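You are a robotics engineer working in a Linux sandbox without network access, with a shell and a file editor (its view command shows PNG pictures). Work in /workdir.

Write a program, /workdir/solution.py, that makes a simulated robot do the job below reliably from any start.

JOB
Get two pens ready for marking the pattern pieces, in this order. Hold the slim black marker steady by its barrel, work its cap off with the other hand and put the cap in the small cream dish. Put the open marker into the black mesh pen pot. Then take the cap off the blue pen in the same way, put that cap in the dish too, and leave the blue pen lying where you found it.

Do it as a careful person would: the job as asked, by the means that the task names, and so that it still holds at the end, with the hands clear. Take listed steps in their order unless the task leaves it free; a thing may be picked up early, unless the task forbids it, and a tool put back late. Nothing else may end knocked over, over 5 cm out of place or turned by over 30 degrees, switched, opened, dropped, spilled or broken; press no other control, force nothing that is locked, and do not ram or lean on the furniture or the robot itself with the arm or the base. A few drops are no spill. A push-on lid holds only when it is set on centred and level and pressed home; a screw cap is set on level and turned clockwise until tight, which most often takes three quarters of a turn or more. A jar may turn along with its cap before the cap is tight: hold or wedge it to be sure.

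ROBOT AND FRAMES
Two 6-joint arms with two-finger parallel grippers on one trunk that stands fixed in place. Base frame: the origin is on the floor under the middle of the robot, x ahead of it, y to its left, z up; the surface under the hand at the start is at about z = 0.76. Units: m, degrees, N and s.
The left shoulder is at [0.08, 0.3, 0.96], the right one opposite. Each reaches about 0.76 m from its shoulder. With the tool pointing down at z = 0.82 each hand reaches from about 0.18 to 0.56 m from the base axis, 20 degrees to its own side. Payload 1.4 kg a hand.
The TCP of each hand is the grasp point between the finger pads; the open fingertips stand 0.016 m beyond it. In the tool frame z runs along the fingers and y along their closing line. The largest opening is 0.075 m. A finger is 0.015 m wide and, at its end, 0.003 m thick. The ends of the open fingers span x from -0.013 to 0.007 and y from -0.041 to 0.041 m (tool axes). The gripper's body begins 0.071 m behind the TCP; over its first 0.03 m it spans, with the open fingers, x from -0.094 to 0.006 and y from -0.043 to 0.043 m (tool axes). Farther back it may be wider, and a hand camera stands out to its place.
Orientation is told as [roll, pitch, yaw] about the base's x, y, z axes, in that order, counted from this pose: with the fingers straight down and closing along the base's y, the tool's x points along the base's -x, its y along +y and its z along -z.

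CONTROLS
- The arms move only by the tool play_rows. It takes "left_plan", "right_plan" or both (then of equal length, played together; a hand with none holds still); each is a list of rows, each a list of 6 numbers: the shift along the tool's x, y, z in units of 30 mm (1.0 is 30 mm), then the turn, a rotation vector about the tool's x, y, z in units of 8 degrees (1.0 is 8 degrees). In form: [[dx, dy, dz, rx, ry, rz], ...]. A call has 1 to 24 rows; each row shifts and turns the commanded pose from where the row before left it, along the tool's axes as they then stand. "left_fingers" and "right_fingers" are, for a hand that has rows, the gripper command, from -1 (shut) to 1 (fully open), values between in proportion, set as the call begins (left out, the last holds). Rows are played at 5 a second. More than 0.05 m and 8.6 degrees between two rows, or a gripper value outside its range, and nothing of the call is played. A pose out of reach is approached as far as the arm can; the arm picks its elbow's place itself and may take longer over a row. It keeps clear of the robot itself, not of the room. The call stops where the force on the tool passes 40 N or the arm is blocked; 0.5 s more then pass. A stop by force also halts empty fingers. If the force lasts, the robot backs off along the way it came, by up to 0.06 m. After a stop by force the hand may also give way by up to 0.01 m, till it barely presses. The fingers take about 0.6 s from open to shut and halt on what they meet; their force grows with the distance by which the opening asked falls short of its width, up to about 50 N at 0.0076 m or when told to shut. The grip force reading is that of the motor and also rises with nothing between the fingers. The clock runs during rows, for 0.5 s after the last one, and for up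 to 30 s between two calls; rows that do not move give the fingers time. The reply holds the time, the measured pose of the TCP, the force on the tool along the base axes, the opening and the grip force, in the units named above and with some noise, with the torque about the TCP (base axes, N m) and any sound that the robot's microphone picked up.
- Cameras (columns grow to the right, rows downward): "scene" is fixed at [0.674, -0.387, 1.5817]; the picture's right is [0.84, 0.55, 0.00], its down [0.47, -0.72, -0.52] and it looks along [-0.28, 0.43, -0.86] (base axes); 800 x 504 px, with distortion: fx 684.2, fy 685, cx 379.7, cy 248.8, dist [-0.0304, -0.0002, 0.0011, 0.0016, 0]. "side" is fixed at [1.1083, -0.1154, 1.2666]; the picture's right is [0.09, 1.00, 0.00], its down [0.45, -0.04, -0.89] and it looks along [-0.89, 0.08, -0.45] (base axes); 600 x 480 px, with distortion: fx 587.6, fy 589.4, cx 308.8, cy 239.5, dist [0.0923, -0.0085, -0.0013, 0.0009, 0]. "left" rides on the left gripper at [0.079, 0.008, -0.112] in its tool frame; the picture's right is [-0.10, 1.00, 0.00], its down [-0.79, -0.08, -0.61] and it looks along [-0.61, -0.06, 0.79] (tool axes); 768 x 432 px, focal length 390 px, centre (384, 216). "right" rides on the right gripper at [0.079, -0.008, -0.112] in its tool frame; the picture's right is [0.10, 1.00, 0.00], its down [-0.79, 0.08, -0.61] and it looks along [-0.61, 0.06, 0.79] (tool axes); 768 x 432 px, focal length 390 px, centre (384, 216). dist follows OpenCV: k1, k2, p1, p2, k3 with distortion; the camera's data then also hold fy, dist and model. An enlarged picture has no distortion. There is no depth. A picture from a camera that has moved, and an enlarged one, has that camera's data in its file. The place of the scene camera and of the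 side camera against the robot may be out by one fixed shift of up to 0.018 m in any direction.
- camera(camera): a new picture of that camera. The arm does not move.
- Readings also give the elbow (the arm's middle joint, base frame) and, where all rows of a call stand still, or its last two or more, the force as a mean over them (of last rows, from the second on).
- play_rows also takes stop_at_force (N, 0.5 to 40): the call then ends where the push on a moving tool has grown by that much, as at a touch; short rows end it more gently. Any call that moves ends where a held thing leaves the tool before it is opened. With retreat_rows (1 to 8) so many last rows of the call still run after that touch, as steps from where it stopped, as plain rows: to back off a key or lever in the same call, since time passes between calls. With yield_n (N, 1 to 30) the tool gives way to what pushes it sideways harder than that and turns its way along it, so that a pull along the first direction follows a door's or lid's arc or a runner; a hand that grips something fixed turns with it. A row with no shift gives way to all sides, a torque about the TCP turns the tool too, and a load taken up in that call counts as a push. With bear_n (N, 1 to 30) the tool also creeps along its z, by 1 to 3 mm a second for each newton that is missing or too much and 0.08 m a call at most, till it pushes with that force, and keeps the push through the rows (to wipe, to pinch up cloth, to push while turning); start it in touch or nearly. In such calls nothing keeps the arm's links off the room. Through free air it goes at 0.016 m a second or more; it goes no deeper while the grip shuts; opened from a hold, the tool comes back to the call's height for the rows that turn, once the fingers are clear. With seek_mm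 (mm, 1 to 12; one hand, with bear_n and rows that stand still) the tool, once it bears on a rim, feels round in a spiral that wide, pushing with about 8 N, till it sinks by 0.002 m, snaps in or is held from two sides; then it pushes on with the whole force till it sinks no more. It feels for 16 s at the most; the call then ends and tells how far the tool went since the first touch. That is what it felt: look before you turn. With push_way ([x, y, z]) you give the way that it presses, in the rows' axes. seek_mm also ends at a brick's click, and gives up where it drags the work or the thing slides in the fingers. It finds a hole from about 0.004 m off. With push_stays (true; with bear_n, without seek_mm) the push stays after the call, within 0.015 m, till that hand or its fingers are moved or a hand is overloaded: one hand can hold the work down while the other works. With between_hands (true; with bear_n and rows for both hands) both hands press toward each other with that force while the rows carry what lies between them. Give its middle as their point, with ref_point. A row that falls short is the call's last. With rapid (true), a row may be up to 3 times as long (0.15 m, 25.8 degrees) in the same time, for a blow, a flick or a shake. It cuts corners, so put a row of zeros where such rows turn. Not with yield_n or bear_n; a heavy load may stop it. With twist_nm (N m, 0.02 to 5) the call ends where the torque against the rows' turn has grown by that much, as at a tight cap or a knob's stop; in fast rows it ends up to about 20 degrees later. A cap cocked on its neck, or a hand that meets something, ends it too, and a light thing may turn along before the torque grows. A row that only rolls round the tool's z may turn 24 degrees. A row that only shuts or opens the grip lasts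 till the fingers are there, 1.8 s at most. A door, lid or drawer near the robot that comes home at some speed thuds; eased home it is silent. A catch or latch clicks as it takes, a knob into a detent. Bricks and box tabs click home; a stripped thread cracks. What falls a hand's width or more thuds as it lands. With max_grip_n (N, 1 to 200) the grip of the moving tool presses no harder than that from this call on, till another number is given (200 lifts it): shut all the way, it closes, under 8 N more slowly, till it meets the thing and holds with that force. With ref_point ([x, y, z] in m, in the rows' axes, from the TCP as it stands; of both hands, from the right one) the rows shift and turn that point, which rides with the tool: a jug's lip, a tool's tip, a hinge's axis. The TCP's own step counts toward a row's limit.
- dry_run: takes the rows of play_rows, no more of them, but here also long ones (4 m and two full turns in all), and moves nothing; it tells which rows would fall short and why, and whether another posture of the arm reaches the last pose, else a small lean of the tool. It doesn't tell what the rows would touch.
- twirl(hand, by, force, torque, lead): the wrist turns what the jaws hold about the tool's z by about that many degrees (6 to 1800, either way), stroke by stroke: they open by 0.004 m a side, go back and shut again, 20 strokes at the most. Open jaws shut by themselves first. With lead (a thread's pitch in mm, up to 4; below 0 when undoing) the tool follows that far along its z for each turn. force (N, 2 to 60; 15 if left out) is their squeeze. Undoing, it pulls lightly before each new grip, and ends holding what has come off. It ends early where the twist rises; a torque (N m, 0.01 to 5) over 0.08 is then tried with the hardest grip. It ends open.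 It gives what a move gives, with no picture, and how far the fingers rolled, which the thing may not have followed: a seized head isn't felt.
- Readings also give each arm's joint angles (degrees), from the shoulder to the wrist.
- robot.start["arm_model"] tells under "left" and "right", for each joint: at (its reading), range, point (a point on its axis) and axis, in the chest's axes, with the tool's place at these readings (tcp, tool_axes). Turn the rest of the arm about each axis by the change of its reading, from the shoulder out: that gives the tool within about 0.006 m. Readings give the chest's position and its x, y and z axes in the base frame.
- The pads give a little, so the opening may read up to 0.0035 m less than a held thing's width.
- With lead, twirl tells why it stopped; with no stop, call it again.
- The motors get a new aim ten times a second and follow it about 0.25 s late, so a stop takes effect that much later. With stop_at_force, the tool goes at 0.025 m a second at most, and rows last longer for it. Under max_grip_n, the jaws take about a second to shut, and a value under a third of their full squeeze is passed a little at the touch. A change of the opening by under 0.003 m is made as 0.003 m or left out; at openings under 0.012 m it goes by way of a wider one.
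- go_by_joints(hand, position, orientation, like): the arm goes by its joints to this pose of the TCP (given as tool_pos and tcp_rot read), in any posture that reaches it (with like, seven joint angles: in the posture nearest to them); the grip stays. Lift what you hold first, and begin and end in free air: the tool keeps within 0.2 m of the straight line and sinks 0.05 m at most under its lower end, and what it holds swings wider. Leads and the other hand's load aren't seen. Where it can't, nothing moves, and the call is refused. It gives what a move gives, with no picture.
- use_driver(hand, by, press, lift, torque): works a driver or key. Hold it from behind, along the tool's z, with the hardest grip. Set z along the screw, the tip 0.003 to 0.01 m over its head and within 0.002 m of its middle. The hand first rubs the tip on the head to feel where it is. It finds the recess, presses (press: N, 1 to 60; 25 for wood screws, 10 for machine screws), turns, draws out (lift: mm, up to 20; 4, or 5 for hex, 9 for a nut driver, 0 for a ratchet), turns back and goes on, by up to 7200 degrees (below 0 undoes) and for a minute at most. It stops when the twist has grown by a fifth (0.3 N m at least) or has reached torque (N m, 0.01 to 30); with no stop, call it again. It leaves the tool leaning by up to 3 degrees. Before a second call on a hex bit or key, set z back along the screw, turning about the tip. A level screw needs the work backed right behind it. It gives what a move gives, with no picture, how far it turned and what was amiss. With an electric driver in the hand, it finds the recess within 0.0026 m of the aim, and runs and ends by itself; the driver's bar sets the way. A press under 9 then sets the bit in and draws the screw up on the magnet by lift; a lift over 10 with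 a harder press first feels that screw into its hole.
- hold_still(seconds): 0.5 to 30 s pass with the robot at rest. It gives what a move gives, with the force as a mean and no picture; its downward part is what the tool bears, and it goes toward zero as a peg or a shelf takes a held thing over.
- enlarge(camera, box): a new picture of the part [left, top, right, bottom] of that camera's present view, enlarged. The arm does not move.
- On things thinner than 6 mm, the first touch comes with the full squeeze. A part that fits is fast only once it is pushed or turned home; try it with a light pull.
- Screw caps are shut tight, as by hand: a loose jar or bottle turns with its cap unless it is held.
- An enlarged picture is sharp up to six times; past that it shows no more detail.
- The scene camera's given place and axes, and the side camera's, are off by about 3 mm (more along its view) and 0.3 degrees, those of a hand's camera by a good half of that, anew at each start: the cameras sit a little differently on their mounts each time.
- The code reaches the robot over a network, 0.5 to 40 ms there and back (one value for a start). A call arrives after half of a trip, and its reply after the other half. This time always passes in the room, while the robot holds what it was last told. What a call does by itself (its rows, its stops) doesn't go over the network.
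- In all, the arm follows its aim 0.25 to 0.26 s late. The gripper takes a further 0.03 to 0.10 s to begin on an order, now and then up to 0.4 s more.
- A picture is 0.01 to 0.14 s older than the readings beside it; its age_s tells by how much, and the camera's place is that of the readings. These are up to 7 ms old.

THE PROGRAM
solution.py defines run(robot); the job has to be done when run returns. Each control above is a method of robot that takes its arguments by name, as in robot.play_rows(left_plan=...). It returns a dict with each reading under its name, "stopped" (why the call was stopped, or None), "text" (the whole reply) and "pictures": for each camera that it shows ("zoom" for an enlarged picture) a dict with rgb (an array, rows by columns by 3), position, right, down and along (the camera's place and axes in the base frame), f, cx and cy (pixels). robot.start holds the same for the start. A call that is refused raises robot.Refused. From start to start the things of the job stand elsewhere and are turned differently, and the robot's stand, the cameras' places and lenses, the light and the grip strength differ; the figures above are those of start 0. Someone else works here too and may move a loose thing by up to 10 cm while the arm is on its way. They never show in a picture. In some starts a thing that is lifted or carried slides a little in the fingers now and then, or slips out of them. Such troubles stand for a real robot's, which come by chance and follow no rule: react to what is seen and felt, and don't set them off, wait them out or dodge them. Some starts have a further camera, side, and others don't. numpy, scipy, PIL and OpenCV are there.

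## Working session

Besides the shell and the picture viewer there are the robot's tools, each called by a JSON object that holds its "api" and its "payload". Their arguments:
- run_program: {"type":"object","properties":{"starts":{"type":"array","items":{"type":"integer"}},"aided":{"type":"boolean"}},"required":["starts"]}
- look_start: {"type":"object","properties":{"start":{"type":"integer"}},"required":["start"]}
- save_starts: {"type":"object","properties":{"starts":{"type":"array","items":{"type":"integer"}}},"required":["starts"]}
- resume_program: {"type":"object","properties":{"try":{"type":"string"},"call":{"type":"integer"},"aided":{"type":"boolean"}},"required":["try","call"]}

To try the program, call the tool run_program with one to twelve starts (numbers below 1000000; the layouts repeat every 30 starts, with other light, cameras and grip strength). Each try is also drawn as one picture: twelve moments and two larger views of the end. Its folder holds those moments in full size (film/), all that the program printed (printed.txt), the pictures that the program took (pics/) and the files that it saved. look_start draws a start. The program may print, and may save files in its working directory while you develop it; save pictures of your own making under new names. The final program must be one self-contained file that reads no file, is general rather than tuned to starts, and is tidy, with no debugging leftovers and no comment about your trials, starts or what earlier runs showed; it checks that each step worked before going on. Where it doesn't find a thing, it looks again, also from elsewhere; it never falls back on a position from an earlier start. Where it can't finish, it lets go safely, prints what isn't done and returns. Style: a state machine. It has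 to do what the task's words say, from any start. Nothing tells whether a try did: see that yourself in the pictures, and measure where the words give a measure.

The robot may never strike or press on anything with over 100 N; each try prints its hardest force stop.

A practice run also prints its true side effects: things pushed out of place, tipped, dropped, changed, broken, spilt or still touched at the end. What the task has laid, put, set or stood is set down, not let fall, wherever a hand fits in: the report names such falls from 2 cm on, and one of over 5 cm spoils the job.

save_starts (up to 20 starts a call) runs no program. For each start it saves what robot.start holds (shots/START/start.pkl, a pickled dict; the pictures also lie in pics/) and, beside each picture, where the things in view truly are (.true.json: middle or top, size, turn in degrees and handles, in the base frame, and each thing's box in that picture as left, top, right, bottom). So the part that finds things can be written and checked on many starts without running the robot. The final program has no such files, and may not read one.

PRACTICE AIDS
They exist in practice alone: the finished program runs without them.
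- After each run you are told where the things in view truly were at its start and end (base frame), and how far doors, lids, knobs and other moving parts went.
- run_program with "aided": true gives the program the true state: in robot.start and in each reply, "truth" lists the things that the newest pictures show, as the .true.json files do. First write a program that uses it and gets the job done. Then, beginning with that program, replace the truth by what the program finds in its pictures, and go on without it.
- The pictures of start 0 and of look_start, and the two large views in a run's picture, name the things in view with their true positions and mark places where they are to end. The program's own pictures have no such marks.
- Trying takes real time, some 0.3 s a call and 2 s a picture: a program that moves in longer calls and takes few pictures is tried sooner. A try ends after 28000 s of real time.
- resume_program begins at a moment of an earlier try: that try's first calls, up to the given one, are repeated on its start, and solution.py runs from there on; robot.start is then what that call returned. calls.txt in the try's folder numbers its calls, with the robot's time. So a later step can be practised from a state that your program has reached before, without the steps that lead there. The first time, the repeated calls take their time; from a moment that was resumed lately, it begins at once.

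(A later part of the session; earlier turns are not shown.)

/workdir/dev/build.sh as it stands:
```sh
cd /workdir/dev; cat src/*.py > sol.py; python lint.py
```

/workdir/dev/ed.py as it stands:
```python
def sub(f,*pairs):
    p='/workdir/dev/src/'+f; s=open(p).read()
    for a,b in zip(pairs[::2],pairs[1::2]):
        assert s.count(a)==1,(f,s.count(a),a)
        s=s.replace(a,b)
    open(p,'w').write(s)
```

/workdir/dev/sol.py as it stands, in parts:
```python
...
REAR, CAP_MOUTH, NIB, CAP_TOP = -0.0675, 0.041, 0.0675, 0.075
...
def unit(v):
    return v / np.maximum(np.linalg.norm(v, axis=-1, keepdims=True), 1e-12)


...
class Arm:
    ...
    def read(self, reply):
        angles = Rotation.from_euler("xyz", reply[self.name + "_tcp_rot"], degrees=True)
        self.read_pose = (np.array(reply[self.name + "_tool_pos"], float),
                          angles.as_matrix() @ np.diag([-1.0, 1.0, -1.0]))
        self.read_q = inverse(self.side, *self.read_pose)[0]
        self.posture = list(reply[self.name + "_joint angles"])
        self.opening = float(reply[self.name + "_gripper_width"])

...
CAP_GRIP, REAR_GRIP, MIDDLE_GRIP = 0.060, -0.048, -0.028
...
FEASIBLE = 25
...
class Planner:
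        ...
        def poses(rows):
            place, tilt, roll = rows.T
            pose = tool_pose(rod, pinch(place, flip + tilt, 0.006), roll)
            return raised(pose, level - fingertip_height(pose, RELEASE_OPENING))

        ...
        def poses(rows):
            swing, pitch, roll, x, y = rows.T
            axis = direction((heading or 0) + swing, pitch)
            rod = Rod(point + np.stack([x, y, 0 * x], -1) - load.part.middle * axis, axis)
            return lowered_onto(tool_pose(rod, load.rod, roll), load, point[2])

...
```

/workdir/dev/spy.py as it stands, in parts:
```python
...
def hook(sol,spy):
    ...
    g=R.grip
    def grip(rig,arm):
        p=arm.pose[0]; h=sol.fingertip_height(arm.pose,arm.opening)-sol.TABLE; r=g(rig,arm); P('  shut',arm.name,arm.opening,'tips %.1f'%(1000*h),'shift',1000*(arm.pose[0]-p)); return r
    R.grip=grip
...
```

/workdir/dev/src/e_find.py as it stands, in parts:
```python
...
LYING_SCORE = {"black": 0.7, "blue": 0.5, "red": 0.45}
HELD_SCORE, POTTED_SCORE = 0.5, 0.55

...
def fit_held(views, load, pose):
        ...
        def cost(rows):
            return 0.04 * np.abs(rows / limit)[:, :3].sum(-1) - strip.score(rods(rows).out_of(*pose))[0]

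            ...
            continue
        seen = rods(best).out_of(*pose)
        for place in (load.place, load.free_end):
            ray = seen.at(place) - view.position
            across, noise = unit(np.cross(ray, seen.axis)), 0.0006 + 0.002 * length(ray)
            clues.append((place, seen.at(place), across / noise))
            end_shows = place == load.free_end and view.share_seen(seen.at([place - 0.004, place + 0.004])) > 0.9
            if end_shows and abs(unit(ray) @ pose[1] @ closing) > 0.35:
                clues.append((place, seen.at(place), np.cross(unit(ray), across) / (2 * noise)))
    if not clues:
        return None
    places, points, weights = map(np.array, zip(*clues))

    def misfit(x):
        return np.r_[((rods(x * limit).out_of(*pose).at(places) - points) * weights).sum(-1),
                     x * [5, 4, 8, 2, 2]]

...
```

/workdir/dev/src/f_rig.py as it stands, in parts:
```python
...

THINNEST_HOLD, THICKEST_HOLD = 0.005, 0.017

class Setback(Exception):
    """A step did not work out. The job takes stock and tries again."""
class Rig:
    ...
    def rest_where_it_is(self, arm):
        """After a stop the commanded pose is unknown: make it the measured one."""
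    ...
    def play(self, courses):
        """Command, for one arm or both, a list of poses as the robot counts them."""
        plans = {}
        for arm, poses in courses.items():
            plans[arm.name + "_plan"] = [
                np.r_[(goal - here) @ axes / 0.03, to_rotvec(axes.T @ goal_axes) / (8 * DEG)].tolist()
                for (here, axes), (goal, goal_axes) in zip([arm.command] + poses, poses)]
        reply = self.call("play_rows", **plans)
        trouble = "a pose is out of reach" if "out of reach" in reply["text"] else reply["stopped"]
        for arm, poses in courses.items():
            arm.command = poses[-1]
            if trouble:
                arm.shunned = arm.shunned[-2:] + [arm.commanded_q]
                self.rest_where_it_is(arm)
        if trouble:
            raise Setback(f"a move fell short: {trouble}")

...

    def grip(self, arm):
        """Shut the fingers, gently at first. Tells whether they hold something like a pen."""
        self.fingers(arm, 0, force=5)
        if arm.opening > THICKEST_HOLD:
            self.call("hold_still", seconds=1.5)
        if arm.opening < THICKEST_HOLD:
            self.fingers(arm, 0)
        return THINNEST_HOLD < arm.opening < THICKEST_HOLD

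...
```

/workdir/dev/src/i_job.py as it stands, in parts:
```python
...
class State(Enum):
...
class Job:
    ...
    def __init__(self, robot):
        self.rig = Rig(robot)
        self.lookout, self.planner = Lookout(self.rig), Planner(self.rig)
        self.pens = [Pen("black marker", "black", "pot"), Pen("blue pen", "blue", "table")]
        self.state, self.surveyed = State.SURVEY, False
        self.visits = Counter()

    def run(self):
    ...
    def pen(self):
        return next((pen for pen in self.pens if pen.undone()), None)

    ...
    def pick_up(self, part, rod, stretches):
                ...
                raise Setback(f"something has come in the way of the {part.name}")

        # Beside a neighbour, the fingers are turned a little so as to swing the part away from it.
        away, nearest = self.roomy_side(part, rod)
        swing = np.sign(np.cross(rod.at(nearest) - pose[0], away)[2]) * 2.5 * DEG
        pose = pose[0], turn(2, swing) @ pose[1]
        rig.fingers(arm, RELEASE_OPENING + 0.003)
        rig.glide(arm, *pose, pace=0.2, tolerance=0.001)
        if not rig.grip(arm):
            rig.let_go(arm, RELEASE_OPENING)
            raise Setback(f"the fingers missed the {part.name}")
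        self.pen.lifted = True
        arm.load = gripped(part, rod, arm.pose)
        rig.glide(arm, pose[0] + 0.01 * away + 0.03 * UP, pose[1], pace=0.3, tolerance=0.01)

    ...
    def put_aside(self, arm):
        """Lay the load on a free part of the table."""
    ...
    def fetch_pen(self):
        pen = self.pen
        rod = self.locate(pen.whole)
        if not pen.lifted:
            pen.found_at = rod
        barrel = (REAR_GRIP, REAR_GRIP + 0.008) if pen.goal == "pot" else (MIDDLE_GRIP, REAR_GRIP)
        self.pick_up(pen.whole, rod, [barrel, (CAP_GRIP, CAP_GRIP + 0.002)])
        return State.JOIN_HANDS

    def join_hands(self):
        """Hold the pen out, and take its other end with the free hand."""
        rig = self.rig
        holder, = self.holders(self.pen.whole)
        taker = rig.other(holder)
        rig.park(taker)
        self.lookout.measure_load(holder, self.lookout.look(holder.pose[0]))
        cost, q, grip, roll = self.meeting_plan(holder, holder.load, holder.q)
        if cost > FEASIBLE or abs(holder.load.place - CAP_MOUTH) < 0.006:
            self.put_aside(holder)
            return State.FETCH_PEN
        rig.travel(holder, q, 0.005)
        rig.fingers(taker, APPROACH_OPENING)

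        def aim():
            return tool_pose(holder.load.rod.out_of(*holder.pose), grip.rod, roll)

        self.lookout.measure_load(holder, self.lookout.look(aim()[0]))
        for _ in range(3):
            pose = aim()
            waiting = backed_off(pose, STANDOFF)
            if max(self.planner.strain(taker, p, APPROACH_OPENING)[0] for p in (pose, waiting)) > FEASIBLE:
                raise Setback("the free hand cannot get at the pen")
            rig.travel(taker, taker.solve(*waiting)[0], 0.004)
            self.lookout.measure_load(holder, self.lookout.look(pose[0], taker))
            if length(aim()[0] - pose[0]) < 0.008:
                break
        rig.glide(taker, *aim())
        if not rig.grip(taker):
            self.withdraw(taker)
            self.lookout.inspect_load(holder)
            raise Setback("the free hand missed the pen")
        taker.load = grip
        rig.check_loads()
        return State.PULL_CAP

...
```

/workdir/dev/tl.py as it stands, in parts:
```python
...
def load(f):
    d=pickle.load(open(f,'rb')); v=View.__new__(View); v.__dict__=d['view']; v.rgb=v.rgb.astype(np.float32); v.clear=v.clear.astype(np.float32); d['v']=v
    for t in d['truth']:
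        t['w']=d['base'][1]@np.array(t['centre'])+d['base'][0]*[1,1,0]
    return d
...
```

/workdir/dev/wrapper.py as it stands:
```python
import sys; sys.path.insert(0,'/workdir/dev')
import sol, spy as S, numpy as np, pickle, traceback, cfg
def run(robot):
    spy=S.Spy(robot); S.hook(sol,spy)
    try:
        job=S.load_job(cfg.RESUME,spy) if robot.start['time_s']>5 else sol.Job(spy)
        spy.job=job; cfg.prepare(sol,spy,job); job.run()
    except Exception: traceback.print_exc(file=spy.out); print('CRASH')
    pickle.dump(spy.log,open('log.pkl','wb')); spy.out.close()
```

```bash
cd /workdir/dev; cat > e1.py <<'E'
from ed import sub
sub('e_find.py',
"return 0.04 * np.abs(rows / limit)[:, :3].sum(-1) - strip.score","return np.abs(rows / limit) @ [0.09, 0.04, 0.04, 0, 0] - strip.score",
"np.cross(unit(ray), across) / (2 * noise)))","np.cross(unit(ray), across) / 0.003))",
"HELD_SCORE, POTTED_SCORE = 0.5, 0.55","HELD_SCORE, POTTED_SCORE = 0.5, 0.53")
sub('f_rig.py',
"THINNEST_HOLD, THICKEST_HOLD = 0.005, 0.017",
"# Openings as read: a barrel lies between the first two, a cap between the last two.\nTHINNEST_HOLD, CAP_HOLD, THICKEST_HOLD = 0.005, 0.0104, 0.017",
'''        for arm, poses in courses.items():
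            arm.command = poses[-1]
            if trouble:
                arm.shunned = arm.shunned[-2:] + [arm.commanded_q]
                self.rest_where_it_is(arm)
        if trouble:
            raise Setback(f"a move fell short: {trouble}")
''','''        for arm, poses in courses.items():
            arm.command = poses[-1]
            if trouble:
                if "left the tool" not in trouble:
                    arm.shunned = arm.shunned[-2:] + [arm.commanded_q]
                self.rest_where_it_is(arm)
        if trouble:
            raise Setback(f"a move ended early: {trouble}")
''',
'''    def grip(self, arm):
        """Shut the fingers, gently at first. Tells whether they hold something like a pen."""''',
'''    def grip(self, arm, by_cap):
        """Shut the fingers, gently at first. Tells whether they hold a cap, or a barrel, as meant."""''',
"return THINNEST_HOLD < arm.opening < THICKEST_HOLD","return THINNEST_HOLD < arm.opening < THICKEST_HOLD and (arm.opening > CAP_HOLD) == by_cap")
sub('i_job.py',
"if not rig.grip(arm):","if not rig.grip(arm, places[0] > CAP_MOUTH):",
"if not rig.grip(taker):","if not rig.grip(taker, grip.by_cap):",
"        self.visits = Counter()\n","        self.visits, self.joins_tried = Counter(), 0\n",
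"""(CAP_GRIP, CAP_GRIP + 0.002)])
        return State.JOIN_HANDS""","""(CAP_GRIP, CAP_GRIP + 0.002)])
        self.joins_tried = 0
        return State.JOIN_HANDS""",
"""        if cost > FEASIBLE or abs(holder.load.place - CAP_MOUTH) < 0.006:
            self.put_aside(holder)
            return State.FETCH_PEN
""","""        if cost > FEASIBLE or abs(holder.load.place - CAP_MOUTH) < 0.006 or self.joins_tried > 2:
            self.put_aside(holder)
            return State.FETCH_PEN
        self.joins_tried += 1
""")
s=open('spy.py').read()
s=s.replace("def grip(rig,arm):","def grip(rig,arm,c):").replace("r=g(rig,arm);","r=g(rig,arm,c);")
open('spy.py','w').write(s)
E
python e1.py; sh build.sh; time python t16.py
```

```text
black 1 35 none [0 4 5] median [ 0.9  8.  13.9] >6 [ 0 18 23] worst0 [2.9 3.3 3.4 3.6]
black 2 52 none [0 0 0] median [2.5 3.6 2.9] >6 [ 0 10  9] worst0 [5.1 5.2 5.2 5.7]
blue 1 39 none [0 9 9] median [0.6 3.4 5. ] >6 [ 0 16 17] worst0 [2.3 2.3 2.6 3.4]
blue 2 56 none [0 3 3] median [1.7 2.5 2.1] >6 [0 7 7] worst0 [3.1 3.3 3.8 3.9]
[('010_start2/v174_left.pkl', [2.0, 8.0, 18.0]), ('010_start2/v216_left.pkl', [4.0, -8.0, -25.0]), ('013_start9/v132_left.pkl', [5.0, 9.0, 45.0]), ('013_start9/v186_left.pkl', [-0.0, -8.0, -27.0]), ('013_start9/v228_left.pkl', [-0.0, -8.0, -26.0]), ('014_start12/v197_left.pkl', [1.0, 8.0, 27.0]), ('014_start19/v232_right.pkl', [2.0, 8.0, 24.0]), ('014_start7/v120_left.pkl', [1.0, 1.0, 25.0])]
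real	5m39.885s
user	10m46.385s
sys	0m17.314s
```

```bash
cd /workdir/dev; cat > cfg.py <<'E'
import os, numpy as np
RESUME=''
# start: list of (state, part name, nth long move, share, kind)
F={31:[('DISH_CAP',"black marker's cap",1,.4,'drop'),('RETURN_BARREL','open blue pen',1,.5,'drop')],
   32:[('POT_BARREL','open black marker',1,.5,'drop'),('DISH_CAP',"blue pen's cap",1,.3,'drop')],
   34:[('POT_BARREL','open black marker',1,.85,'drop'),('DISH_CAP',"blue pen's cap",1,.7,'drop')],
   35:[('DISH_CAP',"black marker's cap",1,.1,'drop'),('JOIN_HANDS','blue pen',1,.5,'slide')],
   36:[('JOIN_HANDS','black marker',1,.5,'slide'),('RETURN_BARREL','open blue pen',1,.9,'drop')],
   37:[('DISH_CAP',"black marker's cap",1,.7,'drop'),('POT_BARREL','open black marker',1,.3,'slide'),('RETURN_BARREL','open blue pen',1,.3,'slide')],
   40:[('POT_BARREL','open black marker',1,.2,'drop'),('JOIN_HANDS','blue pen',1,.2,'drop')],
   41:[('JOIN_HANDS','black marker',1,.9,'drop'),('POT_BARREL','open black marker',1,.7,'drop')],
}
def prepare(sol,spy,job):
    start=int(os.getcwd().split('start')[-1]); faults=[list(f) for f in F.get(start,[])]
    real=spy.r
    class Faulty:
        def __getattr__(s,n): return getattr(real,n)
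        def play_rows(s,**k):
            for f in faults:
                for arm in job.rig.arms:
                    rows=k.get(arm.name+'_plan')
                    if job.state.name==f[0] and arm.load and arm.load.part.name==f[1] and rows and len(rows)>3:
                        f[2]-=1
                        if f[2]==0:
                            n=max(1,min(len(rows)-1,int(len(rows)*f[3]+.5))); P=arm.name+'_plan'; G=arm.name+'_fingers'
                            r=real.play_rows(**{P:rows[:n]}); spy.P('PRINT inject',f,r[arm.name+'_tool_pos'])
                            if f[4]=='drop':
                                r=real.play_rows(**{P:[[0]*6],G:-.5}); spy.P('PRINT heard',r.get('heard')); r=real.play_rows(**{P:[[0]*6]*2,G:-1})
                                r['stopped']='stopped: the held thing left the tool'; return r
                            real.play_rows(max_grip_n=1,**{P:[[0]*6]*2,G:-1}); real.play_rows(max_grip_n=200,**{P:[[0]*6]*2,G:-1})
                            return real.play_rows(**{P:rows[n:]})
            return real.play_rows(**k)
    spy.r=Faulty()
E
cp wrapper.py ../solution.py
```

```text
(no output)
```

{"api": "run_program", "payload": {"starts": [31,32,34,35,36,37,40,41], "aided": true}}

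```text
start 31: the program ran to its end; ended at 597 s after 404 calls; force stops 0; side effects: none; picture: runs/016_start31/film.png
truly, at the start (base frame, m): pattern marker middle [0.551, 0.152, 0.766], turned -135.0 degrees; button dish middle [0.378, 0.037, 0.776], turned 142.0 degrees; pen pot middle [0.619, 0.038, 0.809], turned -39.0 degrees; blue fabric pen middle [0.477, -0.113, 0.766], turned -135.0 degrees; pen cap middle [0.509, 0.191, 0.766], turned -135.0 degrees; red fabric pen middle [0.55, -0.209, 0.766], turned -128.0 degrees; pen cap middle [0.516, -0.156, 0.766], turned -135.0 degrees; pen cap middle [0.594, -0.247, 0.766], turned -128.0 degrees; pocket welt piece middle [0.636, -0.17, 0.761], its own corners [[0.608, -0.071, 0.76], [0.538, -0.141, 0.76], [0.665, -0.269, 0.761], [0.735, -0.198, 0.76]], 100% lying open; fill flap middle [0.247, -0.598, 0.857], turned to -0.0 degrees (shut 0.0, open 120.0); interfacing offcut middle [0.508, -0.599, 0.766], its own corners [[0.502, -0.562, 0.766], [0.448, -0.618, 0.767], [0.524, -0.625, 0.766], [0.584, -0.61, 0.766]], 100% lying open; steam shot button middle [0.207, -0.595, 0.877], slid to -0.0 (shut 0.0, open 0.005); heat dial middle [0.17, -0.576, 0.836], turned to 0.0 degrees (shut 0.0, open 270.0); steam iron middle [0.177, -0.578, 0.829], turned 164.0 degrees
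truly, at the end (base frame, m): pattern marker middle [0.619, 0.058, 0.829], turned 123.0 degrees; button dish middle [0.378, 0.037, 0.776], turned 140.0 degrees; pen pot middle [0.619, 0.038, 0.809], turned -39.0 degrees; blue fabric pen middle [0.483, -0.107, 0.765], turned 43.0 degrees; red fabric pen middle [0.55, -0.209, 0.766], turned -128.0 degrees; pen cap middle [0.594, -0.247, 0.766], turned -128.0 degrees; pen cap middle [0.38, 0.044, 0.773], turned 109.0 degrees; pocket welt piece middle [0.636, -0.17, 0.761], its own corners [[0.608, -0.071, 0.76], [0.538, -0.141, 0.76], [0.665, -0.269, 0.761], [0.735, -0.198, 0.76]], 100% lying open; pen cap middle [0.39, 0.023, 0.773], turned -108.0 degrees; fill flap middle [0.247, -0.598, 0.857], turned to -0.0 degrees (shut 0.0, open 120.0); interfacing offcut middle [0.508, -0.599, 0.766], its own corners [[0.502, -0.562, 0.766], [0.448, -0.618, 0.767], [0.524, -0.625, 0.766], [0.584, -0.61, 0.766]], 100% lying open; steam shot button middle [0.207, -0.595, 0.877], slid to -0.0 (shut 0.0, open 0.005); heat dial middle [0.17, -0.576, 0.836], turned to 0.0 degrees (shut 0.0, open 270.0); steam iron middle [0.177, -0.578, 0.829], turned 164.0 degrees
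truly, parts that move: fill flap turns from 0 (shut) to 120 (open) degrees: -0 at the start, -0 to -0 on the way, -0 at the end; steam shot button slides from 0 (shut) to 5 (open) mm: -0 at the start, -0 to -0 on the way, -0 at the end; heat dial turns from 0 (shut) to 270 (open) degrees: 0 at the start, 0 to 0 on the way, 0 at the end; steam slider slides from 0 (shut) to 10 (open) mm: 0 at the start, 0 to 0 on the way, 0 at the end; spray button slides from 0 (shut) to 5 (open) mm: -0 at the start, -0 to -0 on the way, -0 at the end; self clean button slides from 0 (shut) to 2 (open) mm: -0 at the start, -0 to -0 on the way, -0 at the end
Setback in DISH_CAP: a move ended early: stopped: the held thing left the tool
Setback in FETCH_CAP: no free hand can get at the black marker's cap
Setback in RETURN_BARREL: a move ended early: stopped: the held thing left the tool
The job is done.

start 32: the program ran to its end; ended at 609 s after 385 calls; force stops 0; side effects: none; picture: runs/016_start32/film.png
truly, at the start (base frame, m): pattern marker middle [0.622, 0.081, 0.766], turned -135.0 degrees; button dish middle [0.424, -0.001, 0.776], turned -27.0 degrees; pen pot middle [0.565, -0.087, 0.809], turned 39.0 degrees; blue fabric pen middle [0.548, -0.184, 0.766], turned -135.0 degrees; pen cap middle [0.587, -0.227, 0.766], turned -135.0 degrees; red fabric pen middle [0.621, -0.28, 0.766], turned -128.0 degrees; pen cap middle [0.579, 0.12, 0.766], turned -135.0 degrees; pen cap middle [0.665, -0.318, 0.766], turned -128.0 degrees; pocket welt piece middle [0.707, -0.24, 0.761], its own corners [[0.679, -0.142, 0.76], [0.608, -0.212, 0.76], [0.735, -0.339, 0.761], [0.806, -0.269, 0.76]], 100% lying open; heat dial middle [0.241, -0.647,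 0.836], turned to 0.0 degrees (shut 0.0, open 270.0); steam iron middle [0.247, -0.649, 0.829], turned 164.0 degrees; interfacing offcut middle [0.579, -0.67, 0.766], its own corners [[0.573, -0.633, 0.766], [0.519, -0.688, 0.767], [0.595, -0.696, 0.766], [0.655, -0.68, 0.766]], 100% lying open
truly, at the end (base frame, m): pattern marker middle [0.567, -0.09, 0.819], turned -58.0 degrees; button dish middle [0.424, -0.001, 0.776], turned -26.0 degrees; pen pot middle [0.565, -0.087, 0.809], turned 39.0 degrees; blue fabric pen middle [0.557, -0.179, 0.765], turned -136.0 degrees; red fabric pen middle [0.621, -0.28, 0.766], turned -128.0 degrees; pen cap middle [0.665, -0.318, 0.766], turned -128.0 degrees; pen cap middle [0.419, -0.014, 0.773], turned 59.0 degrees; pen cap middle [0.427, 0.009, 0.773], turned -111.0 degrees; pocket welt piece middle [0.707, -0.24, 0.761], its own corners [[0.679, -0.142, 0.76], [0.608, -0.212, 0.76], [0.735, -0.339, 0.761], [0.806, -0.269, 0.76]], 100% lying open; heat dial middle [0.241, -0.647, 0.836], turned to 0.0 degrees (shut 0.0, open 270.0); steam iron middle [0.247, -0.649, 0.829], turned 164.0 degrees; interfacing offcut middle [0.579, -0.67, 0.766], its own corners [[0.573, -0.633, 0.766], [0.519, -0.688, 0.767], [0.595, -0.696, 0.766], [0.655, -0.68, 0.766]], 100% lying open
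truly, parts that move: heat dial turns from 0 (shut) to 270 (open) degrees: 0 at the start, 0 to 0 on the way, 0 at the end; spray button slides from 0 (shut) to 5 (open) mm: -0 at the start, -0 to -0 on the way, -0 at the end; steam slider slides from 0 (shut) to 10 (open) mm: 0 at the start, 0 to 0 on the way, 0 at the end; fill flap turns from 0 (shut) to 120 (open) degrees: -0 at the start, -0 to -0 on the way, -0 at the end
Setback in POT_BARREL: a move ended early: stopped: the held thing left the tool
Setback in DISH_CAP: a move ended early: stopped: the held thing left the tool
The job is done.

start 34: the program ran to its end; ended at 1140 s after 666 calls; force stops 0; side effects: none; picture: runs/016_start34/film.png
truly, at the start (base frame, m): pattern marker middle [0.516, 0.116, 0.766], turned -135.0 degrees; button dish middle [0.383, 0.03, 0.776], turned -164.0 degrees; pen pot middle [0.48, -0.074, 0.809], turned -37.0 degrees; blue fabric pen middle [0.442, -0.149, 0.766], turned -135.0 degrees; red fabric pen middle [0.515, -0.245, 0.766], turned -128.0 degrees; pen cap middle [0.481, -0.191, 0.766], turned -135.0 degrees; pen cap middle [0.473, 0.155, 0.766], turned -135.0 degrees; pen cap middle [0.559, -0.283, 0.766], turned -128.0 degrees; pocket welt piece middle [0.601, -0.205, 0.761], its own corners [[0.573, -0.106, 0.76], [0.502, -0.177, 0.76], [0.629, -0.304, 0.761], [0.7, -0.233, 0.76]], 100% lying open; steam iron middle [0.141, -0.614, 0.829], turned 164.0 degrees
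truly, at the end (base frame, m): pattern marker middle [0.411, -0.003, 0.793], turned -99.0 degrees; button dish middle [0.383, 0.03, 0.776], turned -164.0 degrees; pen pot middle [0.48, -0.074, 0.809], turned -37.0 degrees; blue fabric pen middle [0.442, -0.149, 0.766], turned -135.0 degrees; red fabric pen middle [0.515, -0.245, 0.766], turned -128.0 degrees; pen cap middle [0.481, -0.191, 0.766], turned -135.0 degrees; pen cap middle [0.559, -0.283, 0.766], turned -128.0 degrees; pocket welt piece middle [0.601, -0.205, 0.761], its own corners [[0.573, -0.106, 0.76], [0.502, -0.177, 0.76], [0.629, -0.304, 0.761], [0.7, -0.233, 0.76]], 100% lying open; pen cap middle [0.395, 0.055, 0.773], turned 63.0 degrees; steam iron middle [0.141, -0.614, 0.829], turned 164.0 degrees; pattern weight middle [0.795, 0.103, 0.775], turned -135.0 degrees
truly, parts that move: steam slider slides from 0 (shut) to 10 (open) mm: 0 at the start, 0 to 0 on the way, 0 at the end; fill flap turns from 0 (shut) to 120 (open) degrees: -0 at the start, -0 to -0 on the way, -0 at the end; spray button slides from 0 (shut) to 5 (open) mm: -0 at the start, -0 to -0 on the way, -0 at the end; steam shot button slides from 0 (shut) to 5 (open) mm: -0 at the start, -0 to -0 on the way, -0 at the end; heat dial turns from 0 (shut) to 270 (open) degrees: 0 at the start, 0 to 0 on the way, 0 at the end
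Setback in FETCH_PEN: the fingers missed the black marker
Setback in POT_BARREL: a move ended early: stopped: the held thing left the tool
Setback in FETCH_BARREL: the open black marker is nowhere to be seen
Setback in FETCH_BARREL: the open black marker is nowhere to be seen
Setback in FETCH_BARREL: the open black marker is nowhere to be seen
Setback in FETCH_BARREL: the open black marker is nowhere to be seen
Setback in FETCH_BARREL: the open black marker is nowhere to be seen
Setback in FETCH_BARREL: the open black marker is nowhere to be seen
Setback in FETCH_BARREL: the open black marker is nowhere to be seen
Setback in FETCH_BARREL: the open black marker does not show under the hand
Setback in FETCH_BARREL: the open black marker is nowhere to be seen
Not done: put the open black marker in the pen pot; take the cap off the blue pen; put the blue pen's cap in the dish; put the open blue pen back in its place.

start 35: the program ran to its end; ended at 471 s after 298 calls; force stops 0; side effects: none; picture: runs/016_start35/film.png
truly, at the start (base frame, m): pattern marker middle [0.587, 0.046, 0.766], turned -135.0 degrees; button dish middle [0.427, -0.074, 0.776], turned -161.0 degrees; pen pot middle [0.615, -0.093, 0.809], turned -141.0 degrees; blue fabric pen middle [0.512, -0.219, 0.766], turned -135.0 degrees; pen cap middle [0.551, -0.262, 0.766], turned -135.0 degrees; red fabric pen middle [0.586, -0.315, 0.766], turned -128.0 degrees; pen cap middle [0.629, -0.353, 0.766], turned -128.0 degrees; pen cap middle [0.544, 0.085, 0.766], turned -135.0 degrees; pocket welt piece middle [0.672, -0.276, 0.761], its own corners [[0.644, -0.177, 0.76], [0.573, -0.247, 0.76], [0.7, -0.375, 0.761], [0.771, -0.304, 0.76]], 100% lying open; spray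 button middle [0.247, -0.685, 0.877], slid to -0.0 (shut 0.0, open 0.005); fill flap middle [0.283, -0.704, 0.857], turned to -0.0 degrees (shut 0.0, open 120.0); steam shot button middle [0.242, -0.701, 0.877], slid to -0.0 (shut 0.0, open 0.005); heat dial middle [0.205, -0.682, 0.836], turned to 0.0 degrees (shut 0.0, open 270.0); steam iron middle [0.212, -0.684, 0.829], turned 164.0 degrees
truly, at the end (base frame, m): pattern marker middle [0.611, -0.092, 0.82], turned 58.0 degrees; button dish middle [0.463, -0.004, 0.776], turned -157.0 degrees; pen pot middle [0.617, -0.092, 0.809], turned -142.0 degrees; blue fabric pen middle [0.518, -0.218, 0.765], turned -138.0 degrees; red fabric pen middle [0.586, -0.315, 0.766], turned -128.0 degrees; pen cap middle [0.629, -0.353, 0.766], turned -128.0 degrees; pocket welt piece middle [0.672, -0.276, 0.761], its own corners [[0.644, -0.177, 0.76], [0.573, -0.247, 0.76], [0.7, -0.375, 0.761], [0.771, -0.304, 0.76]], 100% lying open; pen cap middle [0.472, -0.018, 0.773], turned -178.0 degrees; pen cap middle [0.464, 0.009, 0.773], turned 149.0 degrees; spray button middle [0.247, -0.685, 0.877], slid to -0.0 (shut 0.0, open 0.005); fill flap middle [0.283, -0.704, 0.857], turned to -0.0 degrees (shut 0.0, open 120.0); steam shot button middle [0.242, -0.701, 0.877], slid to -0.0 (shut 0.0, open 0.005); heat dial middle [0.205, -0.682, 0.836], turned to 0.0 degrees (shut 0.0, open 270.0); steam iron middle [0.212, -0.684, 0.829], turned 164.0 degrees; interfacing offcut middle [0.544, -0.705, 0.766], its own corners [[0.537, -0.668, 0.766], [0.483, -0.724, 0.767], [0.559, -0.731, 0.766], [0.619, -0.716, 0.766]], 100% lying open
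truly, parts that move: spray button slides from 0 (shut) to 5 (open) mm: -0 at the start, -0 to -0 on the way, -0 at the end; fill flap turns from 0 (shut) to 120 (open) degrees: -0 at the start, -0 to -0 on the way, -0 at the end; steam shot button slides from 0 (shut) to 5 (open) mm: -0 at the start, -0 to -0 on the way, -0 at the end; heat dial turns from 0 (shut) to 270 (open) degrees: 0 at the start, 0 to 0 on the way, 0 at the end; steam slider slides from 0 (shut) to 10 (open) mm: 0 at the start, 0 to 0 on the way, 0 at the end; self clean button slides from 0 (shut) to 2 (open) mm: -0 at the start, -0 to -0 on the way, -0 at the end
Setback in DISH_CAP: a move ended early: stopped: the held thing left the tool
Setback in FETCH_CAP: the black marker's cap lies otherwise than before
The job is done.

start 36: the program ran to its end; ended at 813 s after 516 calls; force stops 0; side effects: none; picture: runs/016_start36/film.png
truly, at the start (base frame, m): pattern marker middle [0.657, 0.116, 0.766], turned -135.0 degrees; button dish middle [0.477, 0.059, 0.776], turned -31.0 degrees; pen pot middle [0.757, 0.004, 0.809], turned 131.0 degrees; blue fabric pen middle [0.583, -0.149, 0.766], turned -135.0 degrees; pen cap middle [0.622, -0.191, 0.766], turned -135.0 degrees; red fabric pen middle [0.656, -0.245, 0.766], turned -128.0 degrees; pen cap middle [0.615, 0.155, 0.766], turned -135.0 degrees; spray button middle [0.317, -0.615, 0.877], slid to -0.0 (shut 0.0, open 0.005); pen cap middle [0.7, -0.283, 0.766], turned -128.0 degrees; steam slider middle [0.336, -0.623, 0.866], slid to 0.0 (shut 0.0, open 0.01); fill flap middle [0.353, -0.633, 0.857], turned to -0.0 degrees (shut 0.0, open 120.0); heat dial middle [0.276, -0.612, 0.836], turned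 to 0.0 degrees (shut 0.0, open 270.0); steam shot button middle [0.313, -0.63, 0.877], slid to -0.0 (shut 0.0, open 0.005); steam iron middle [0.283, -0.614, 0.829], turned 164.0 degrees; pocket welt piece middle [0.742, -0.205, 0.761], its own corners [[0.714, -0.106, 0.76], [0.644, -0.177, 0.76], [0.771, -0.304, 0.761], [0.841, -0.233, 0.76]], 100% lying open; interfacing offcut middle [0.614, -0.634, 0.766], its own corners [[0.608, -0.597, 0.766], [0.554, -0.653, 0.767], [0.63, -0.661, 0.766], [0.69, -0.645, 0.766]], 100% lying open
truly, at the end (base frame, m): pattern marker middle [0.754, 0.001, 0.82], turned -68.0 degrees; button dish middle [0.477, 0.06, 0.776], turned -31.0 degrees; pen pot middle [0.756, 0.003, 0.809], turned 130.0 degrees; blue fabric pen middle [0.574, -0.141, 0.765], turned 48.0 degrees; pen cap middle [0.482, 0.08, 0.773], turned 66.0 degrees; red fabric pen middle [0.656, -0.245, 0.766], turned -128.0 degrees; pen cap middle [0.473, 0.051, 0.773], turned 35.0 degrees; pen cap middle [0.7, -0.283, 0.766], turned -128.0 degrees; spray button middle [0.317, -0.615, 0.877], slid to -0.0 (shut 0.0, open 0.005); steam slider middle [0.336, -0.623, 0.866], slid to 0.0 (shut 0.0, open 0.01); fill flap middle [0.353, -0.633, 0.857], turned to -0.0 degrees (shut 0.0, open 120.0); heat dial middle [0.276, -0.612, 0.836], turned to 0.0 degrees (shut 0.0, open 270.0); steam shot button middle [0.313, -0.63, 0.877], slid to -0.0 (shut 0.0, open 0.005); steam iron middle [0.283, -0.614, 0.829], turned 164.0 degrees; pocket welt piece middle [0.742, -0.205, 0.761], its own corners [[0.714, -0.106, 0.76], [0.644, -0.177, 0.76], [0.771, -0.304, 0.761], [0.841, -0.233, 0.76]], 100% lying open; interfacing offcut middle [0.614, -0.634, 0.766], its own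 corners [[0.608, -0.597, 0.766], [0.554, -0.653, 0.767], [0.63, -0.661, 0.766], [0.69, -0.645, 0.766]], 100% lying open
truly, parts that move: spray button slides from 0 (shut) to 5 (open) mm: -0 at the start, -0 to -0 on the way, -0 at the end; steam slider slides from 0 (shut) to 10 (open) mm: 0 at the start, 0 to 0 on the way, 0 at the end; fill flap turns from 0 (shut) to 120 (open) degrees: -0 at the start, -0 to -0 on the way, -0 at the end; heat dial turns from 0 (shut) to 270 (open) degrees: 0 at the start, 0 to 0 on the way, 0 at the end; steam shot button slides from 0 (shut) to 5 (open) mm: -0 at the start, -0 to -0 on the way, -0 at the end
Setback in RETURN_BARREL: a move ended early: stopped: the held thing left the tool
Setback in FETCH_BARREL: the open black marker lies otherwise than before
Setback in FETCH_BARREL: the open black marker does not show under the hand
Setback in FETCH_BARREL: the open black marker does not show under the hand
Setback in FETCH_BARREL: the open black marker lies otherwise than before
Setback in FETCH_BARREL: the open black marker does not show under the hand
Not done: put the open black marker in the pen pot.

start 37: the program ran to its end; ended at 350 s after 217 calls; force stops 0; side effects: none; picture: runs/016_start37/film.png
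truly, at the start (base frame, m): pattern marker middle [0.551, 0.081, 0.766], turned -135.0 degrees; button dish middle [0.332, -0.02, 0.776], turned 74.0 degrees; pen pot middle [0.501, -0.071, 0.809], turned 76.0 degrees; blue fabric pen middle [0.477, -0.184, 0.766], turned -135.0 degrees; pen cap middle [0.516, -0.227, 0.766], turned -135.0 degrees; red fabric pen middle [0.55, -0.28, 0.766], turned -128.0 degrees; pen cap middle [0.594, -0.318, 0.766], turned -128.0 degrees; pen cap middle [0.509, 0.12, 0.766], turned -135.0 degrees; pocket welt piece middle [0.636, -0.24, 0.761], its own corners [[0.608, -0.142, 0.76], [0.538, -0.212, 0.76], [0.665, -0.339, 0.761], [0.735, -0.269, 0.76]], 100% lying open; fill flap middle [0.247, -0.669, 0.857], turned to -0.0 degrees (shut 0.0, open 120.0); interfacing offcut middle [0.508, -0.67, 0.766], its own corners [[0.502, -0.633, 0.766], [0.448, -0.688, 0.767], [0.524, -0.696, 0.766], [0.584, -0.68, 0.766]], 100% lying open; steam iron middle [0.177, -0.649, 0.829], turned 164.0 degrees
truly, at the end (base frame, m): pattern marker middle [0.495, -0.07, 0.82], turned 49.0 degrees; button dish middle [0.33, -0.02, 0.776], turned 74.0 degrees; pen pot middle [0.502, -0.07, 0.809], turned 76.0 degrees; blue fabric pen middle [0.483, -0.181, 0.765], turned -138.0 degrees; red fabric pen middle [0.55, -0.28, 0.766], turned -128.0 degrees; pen cap middle [0.594, -0.318, 0.766], turned -128.0 degrees; pocket welt piece middle [0.636, -0.24, 0.761], its own corners [[0.608, -0.142, 0.76], [0.538, -0.212, 0.76], [0.665, -0.339, 0.761], [0.735, -0.269, 0.76]], 100% lying open; pen cap middle [0.35, -0.018, 0.773], turned -178.0 degrees; pen cap middle [0.325, -0.024, 0.773], turned 37.0 degrees; fill flap middle [0.247, -0.669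, 0.857], turned to -0.0 degrees (shut 0.0, open 120.0); interfacing offcut middle [0.508, -0.67, 0.766], its own corners [[0.502, -0.633, 0.766], [0.448, -0.688, 0.767], [0.524, -0.696, 0.766], [0.584, -0.68, 0.766]], 100% lying open; steam iron middle [0.177, -0.649, 0.829], turned 164.0 degrees
truly, parts that move: fill flap turns from 0 (shut) to 120 (open) degrees: -0 at the start, -0 to -0 on the way, -0 at the end; steam slider slides from 0 (shut) to 10 (open) mm: 0 at the start, 0 to 0 on the way, 0 at the end; spray button slides from 0 (shut) to 5 (open) mm: -0 at the start, -0 to -0 on the way, -0 at the end; heat dial turns from 0 (shut) to 270 (open) degrees: 0 at the start, 0 to 0 on the way, 0 at the end; steam shot button slides from 0 (shut) to 5 (open) mm: -0 at the start, -0 to -0 on the way, -0 at the end
Setback in DISH_CAP: a move ended early: stopped: the held thing left the tool
The job is done.

start 40: the program ran to its end; ended at 605 s after 397 calls; force stops 0; side effects: blue pen was dropped, not set down; picture: runs/016_start40/film.png
truly, at the start (base frame, m): pattern marker middle [0.433, 0.097, 0.766], turned -90.0 degrees; button dish middle [0.33, -0.096, 0.776], turned 125.0 degrees; pen pot middle [0.52, 0.009, 0.809], turned -43.0 degrees; blue fabric pen middle [0.567, -0.143, 0.766], turned -90.0 degrees; pen cap middle [0.375, 0.095, 0.766], turned -90.0 degrees; pattern weight middle [0.64, 0.285, 0.775], turned -90.0 degrees; pen cap middle [0.625, -0.145, 0.766], turned -90.0 degrees; red fabric pen middle [0.687, -0.159, 0.766], turned -83.0 degrees; pattern weight middle [0.715, 0.287, 0.775], turned -70.0 degrees; pen cap middle [0.745, -0.155, 0.766], turned -83.0 degrees; pocket welt piece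 middle [0.72, -0.07, 0.761], its own corners [[0.63, -0.02, 0.76], [0.63, -0.12, 0.76], [0.81, -0.12, 0.761], [0.81, -0.02, 0.76]], 100% lying open; pattern weight middle [0.79, 0.283, 0.775], turned -50.0 degrees
truly, at the end (base frame, m): pattern marker middle [0.525, -0.001, 0.82], turned -152.0 degrees; button dish middle [0.33, -0.096, 0.776], turned 125.0 degrees; pen pot middle [0.52, 0.009, 0.809], turned -42.0 degrees; blue fabric pen middle [0.571, -0.133, 0.765], turned 87.0 degrees; pen cap middle [0.327, -0.109, 0.773], turned 67.0 degrees; pen cap middle [0.329, -0.083, 0.773], turned -77.0 degrees; pattern weight middle [0.64, 0.285, 0.775], turned -90.0 degrees; red fabric pen middle [0.687, -0.159, 0.766], turned -83.0 degrees; pattern weight middle [0.715, 0.287, 0.775], turned -70.0 degrees; pen cap middle [0.745, -0.155, 0.766], turned -83.0 degrees; pocket welt piece middle [0.72, -0.07, 0.761], its own corners [[0.63, -0.02, 0.76], [0.63, -0.12, 0.76], [0.81, -0.12, 0.761], [0.81, -0.02, 0.76]], 100% lying open; pattern weight middle [0.79, 0.283, 0.775], turned -50.0 degrees
Setback in POT_BARREL: a move ended early: stopped: the held thing left the tool
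Setback in FETCH_BARREL: the open black marker lies otherwise than before
Setback in POT_BARREL: a move ended early: a pose is out of reach
Setback in JOIN_HANDS: a move ended early: stopped: the held thing left the tool
Setback in JOIN_HANDS: a move ended early: stopped in row 7 (right hand): the held thing left the tool; the commanded pose is now the measured one
The job is done.

start 41: the program ran to its end; ended at 606 s after 386 calls; force stops 0; side effects: none; picture: runs/016_start41/film.png
truly, at the start (base frame, m): pattern marker middle [0.587, 0.116, 0.766], turned -135.0 degrees; button dish middle [0.41, 0.041, 0.776], turned 124.0 degrees; pen pot middle [0.569, 0.014, 0.809], turned 125.0 degrees; blue fabric pen middle [0.512, -0.149, 0.766], turned -135.0 degrees; pen cap middle [0.551, -0.191, 0.766], turned -135.0 degrees; red fabric pen middle [0.586, -0.245, 0.766], turned -128.0 degrees; pen cap middle [0.544, 0.155, 0.766], turned -135.0 degrees; pen cap middle [0.629, -0.283, 0.766], turned -128.0 degrees; pocket welt piece middle [0.672, -0.205, 0.761], its own corners [[0.644, -0.106, 0.76], [0.573, -0.177, 0.76], [0.7, -0.304, 0.761], [0.771, -0.233, 0.76]], 100% lying open; steam iron middle [0.212, -0.614, 0.829], turned 164.0 degrees; interfacing offcut middle [0.544, -0.634, 0.766], its own corners [[0.537, -0.597, 0.766], [0.483, -0.653, 0.767], [0.559, -0.661, 0.766], [0.619, -0.645, 0.766]], 100% lying open
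truly, at the end (base frame, m): pattern marker middle [0.571, 0.016, 0.819], turned -179.0 degrees; button dish middle [0.41, 0.039, 0.776], turned 124.0 degrees; pen pot middle [0.569, 0.014, 0.809], turned 125.0 degrees; blue fabric pen middle [0.515, -0.156, 0.765], turned 44.0 degrees; red fabric pen middle [0.585, -0.246, 0.766], turned -126.0 degrees; pen cap middle [0.63, -0.282, 0.766], turned -126.0 degrees; pen cap middle [0.42, 0.054, 0.773], turned -66.0 degrees; pen cap middle [0.396, 0.032, 0.773], turned 69.0 degrees; pocket welt piece middle [0.672, -0.205, 0.761], its own corners [[0.644, -0.106, 0.76], [0.573, -0.177, 0.76], [0.7, -0.304, 0.761], [0.771, -0.233, 0.76]], 100% lying open; steam iron middle [0.212, -0.614, 0.829], turned 164.0 degrees; interfacing offcut middle [0.544, -0.634, 0.766], its own corners [[0.537, -0.597, 0.766], [0.483, -0.653, 0.767], [0.559, -0.661, 0.766], [0.619, -0.645, 0.766]], 100% lying open
truly, parts that move: heat dial turns from 0 (shut) to 270 (open) degrees: 0 at the start, 0 to 0 on the way, 0 at the end
Setback in JOIN_HANDS: a move ended early: stopped: the held thing left the tool
Setback in POT_BARREL: a move ended early: stopped: the held thing left the tool
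The job is done.
```

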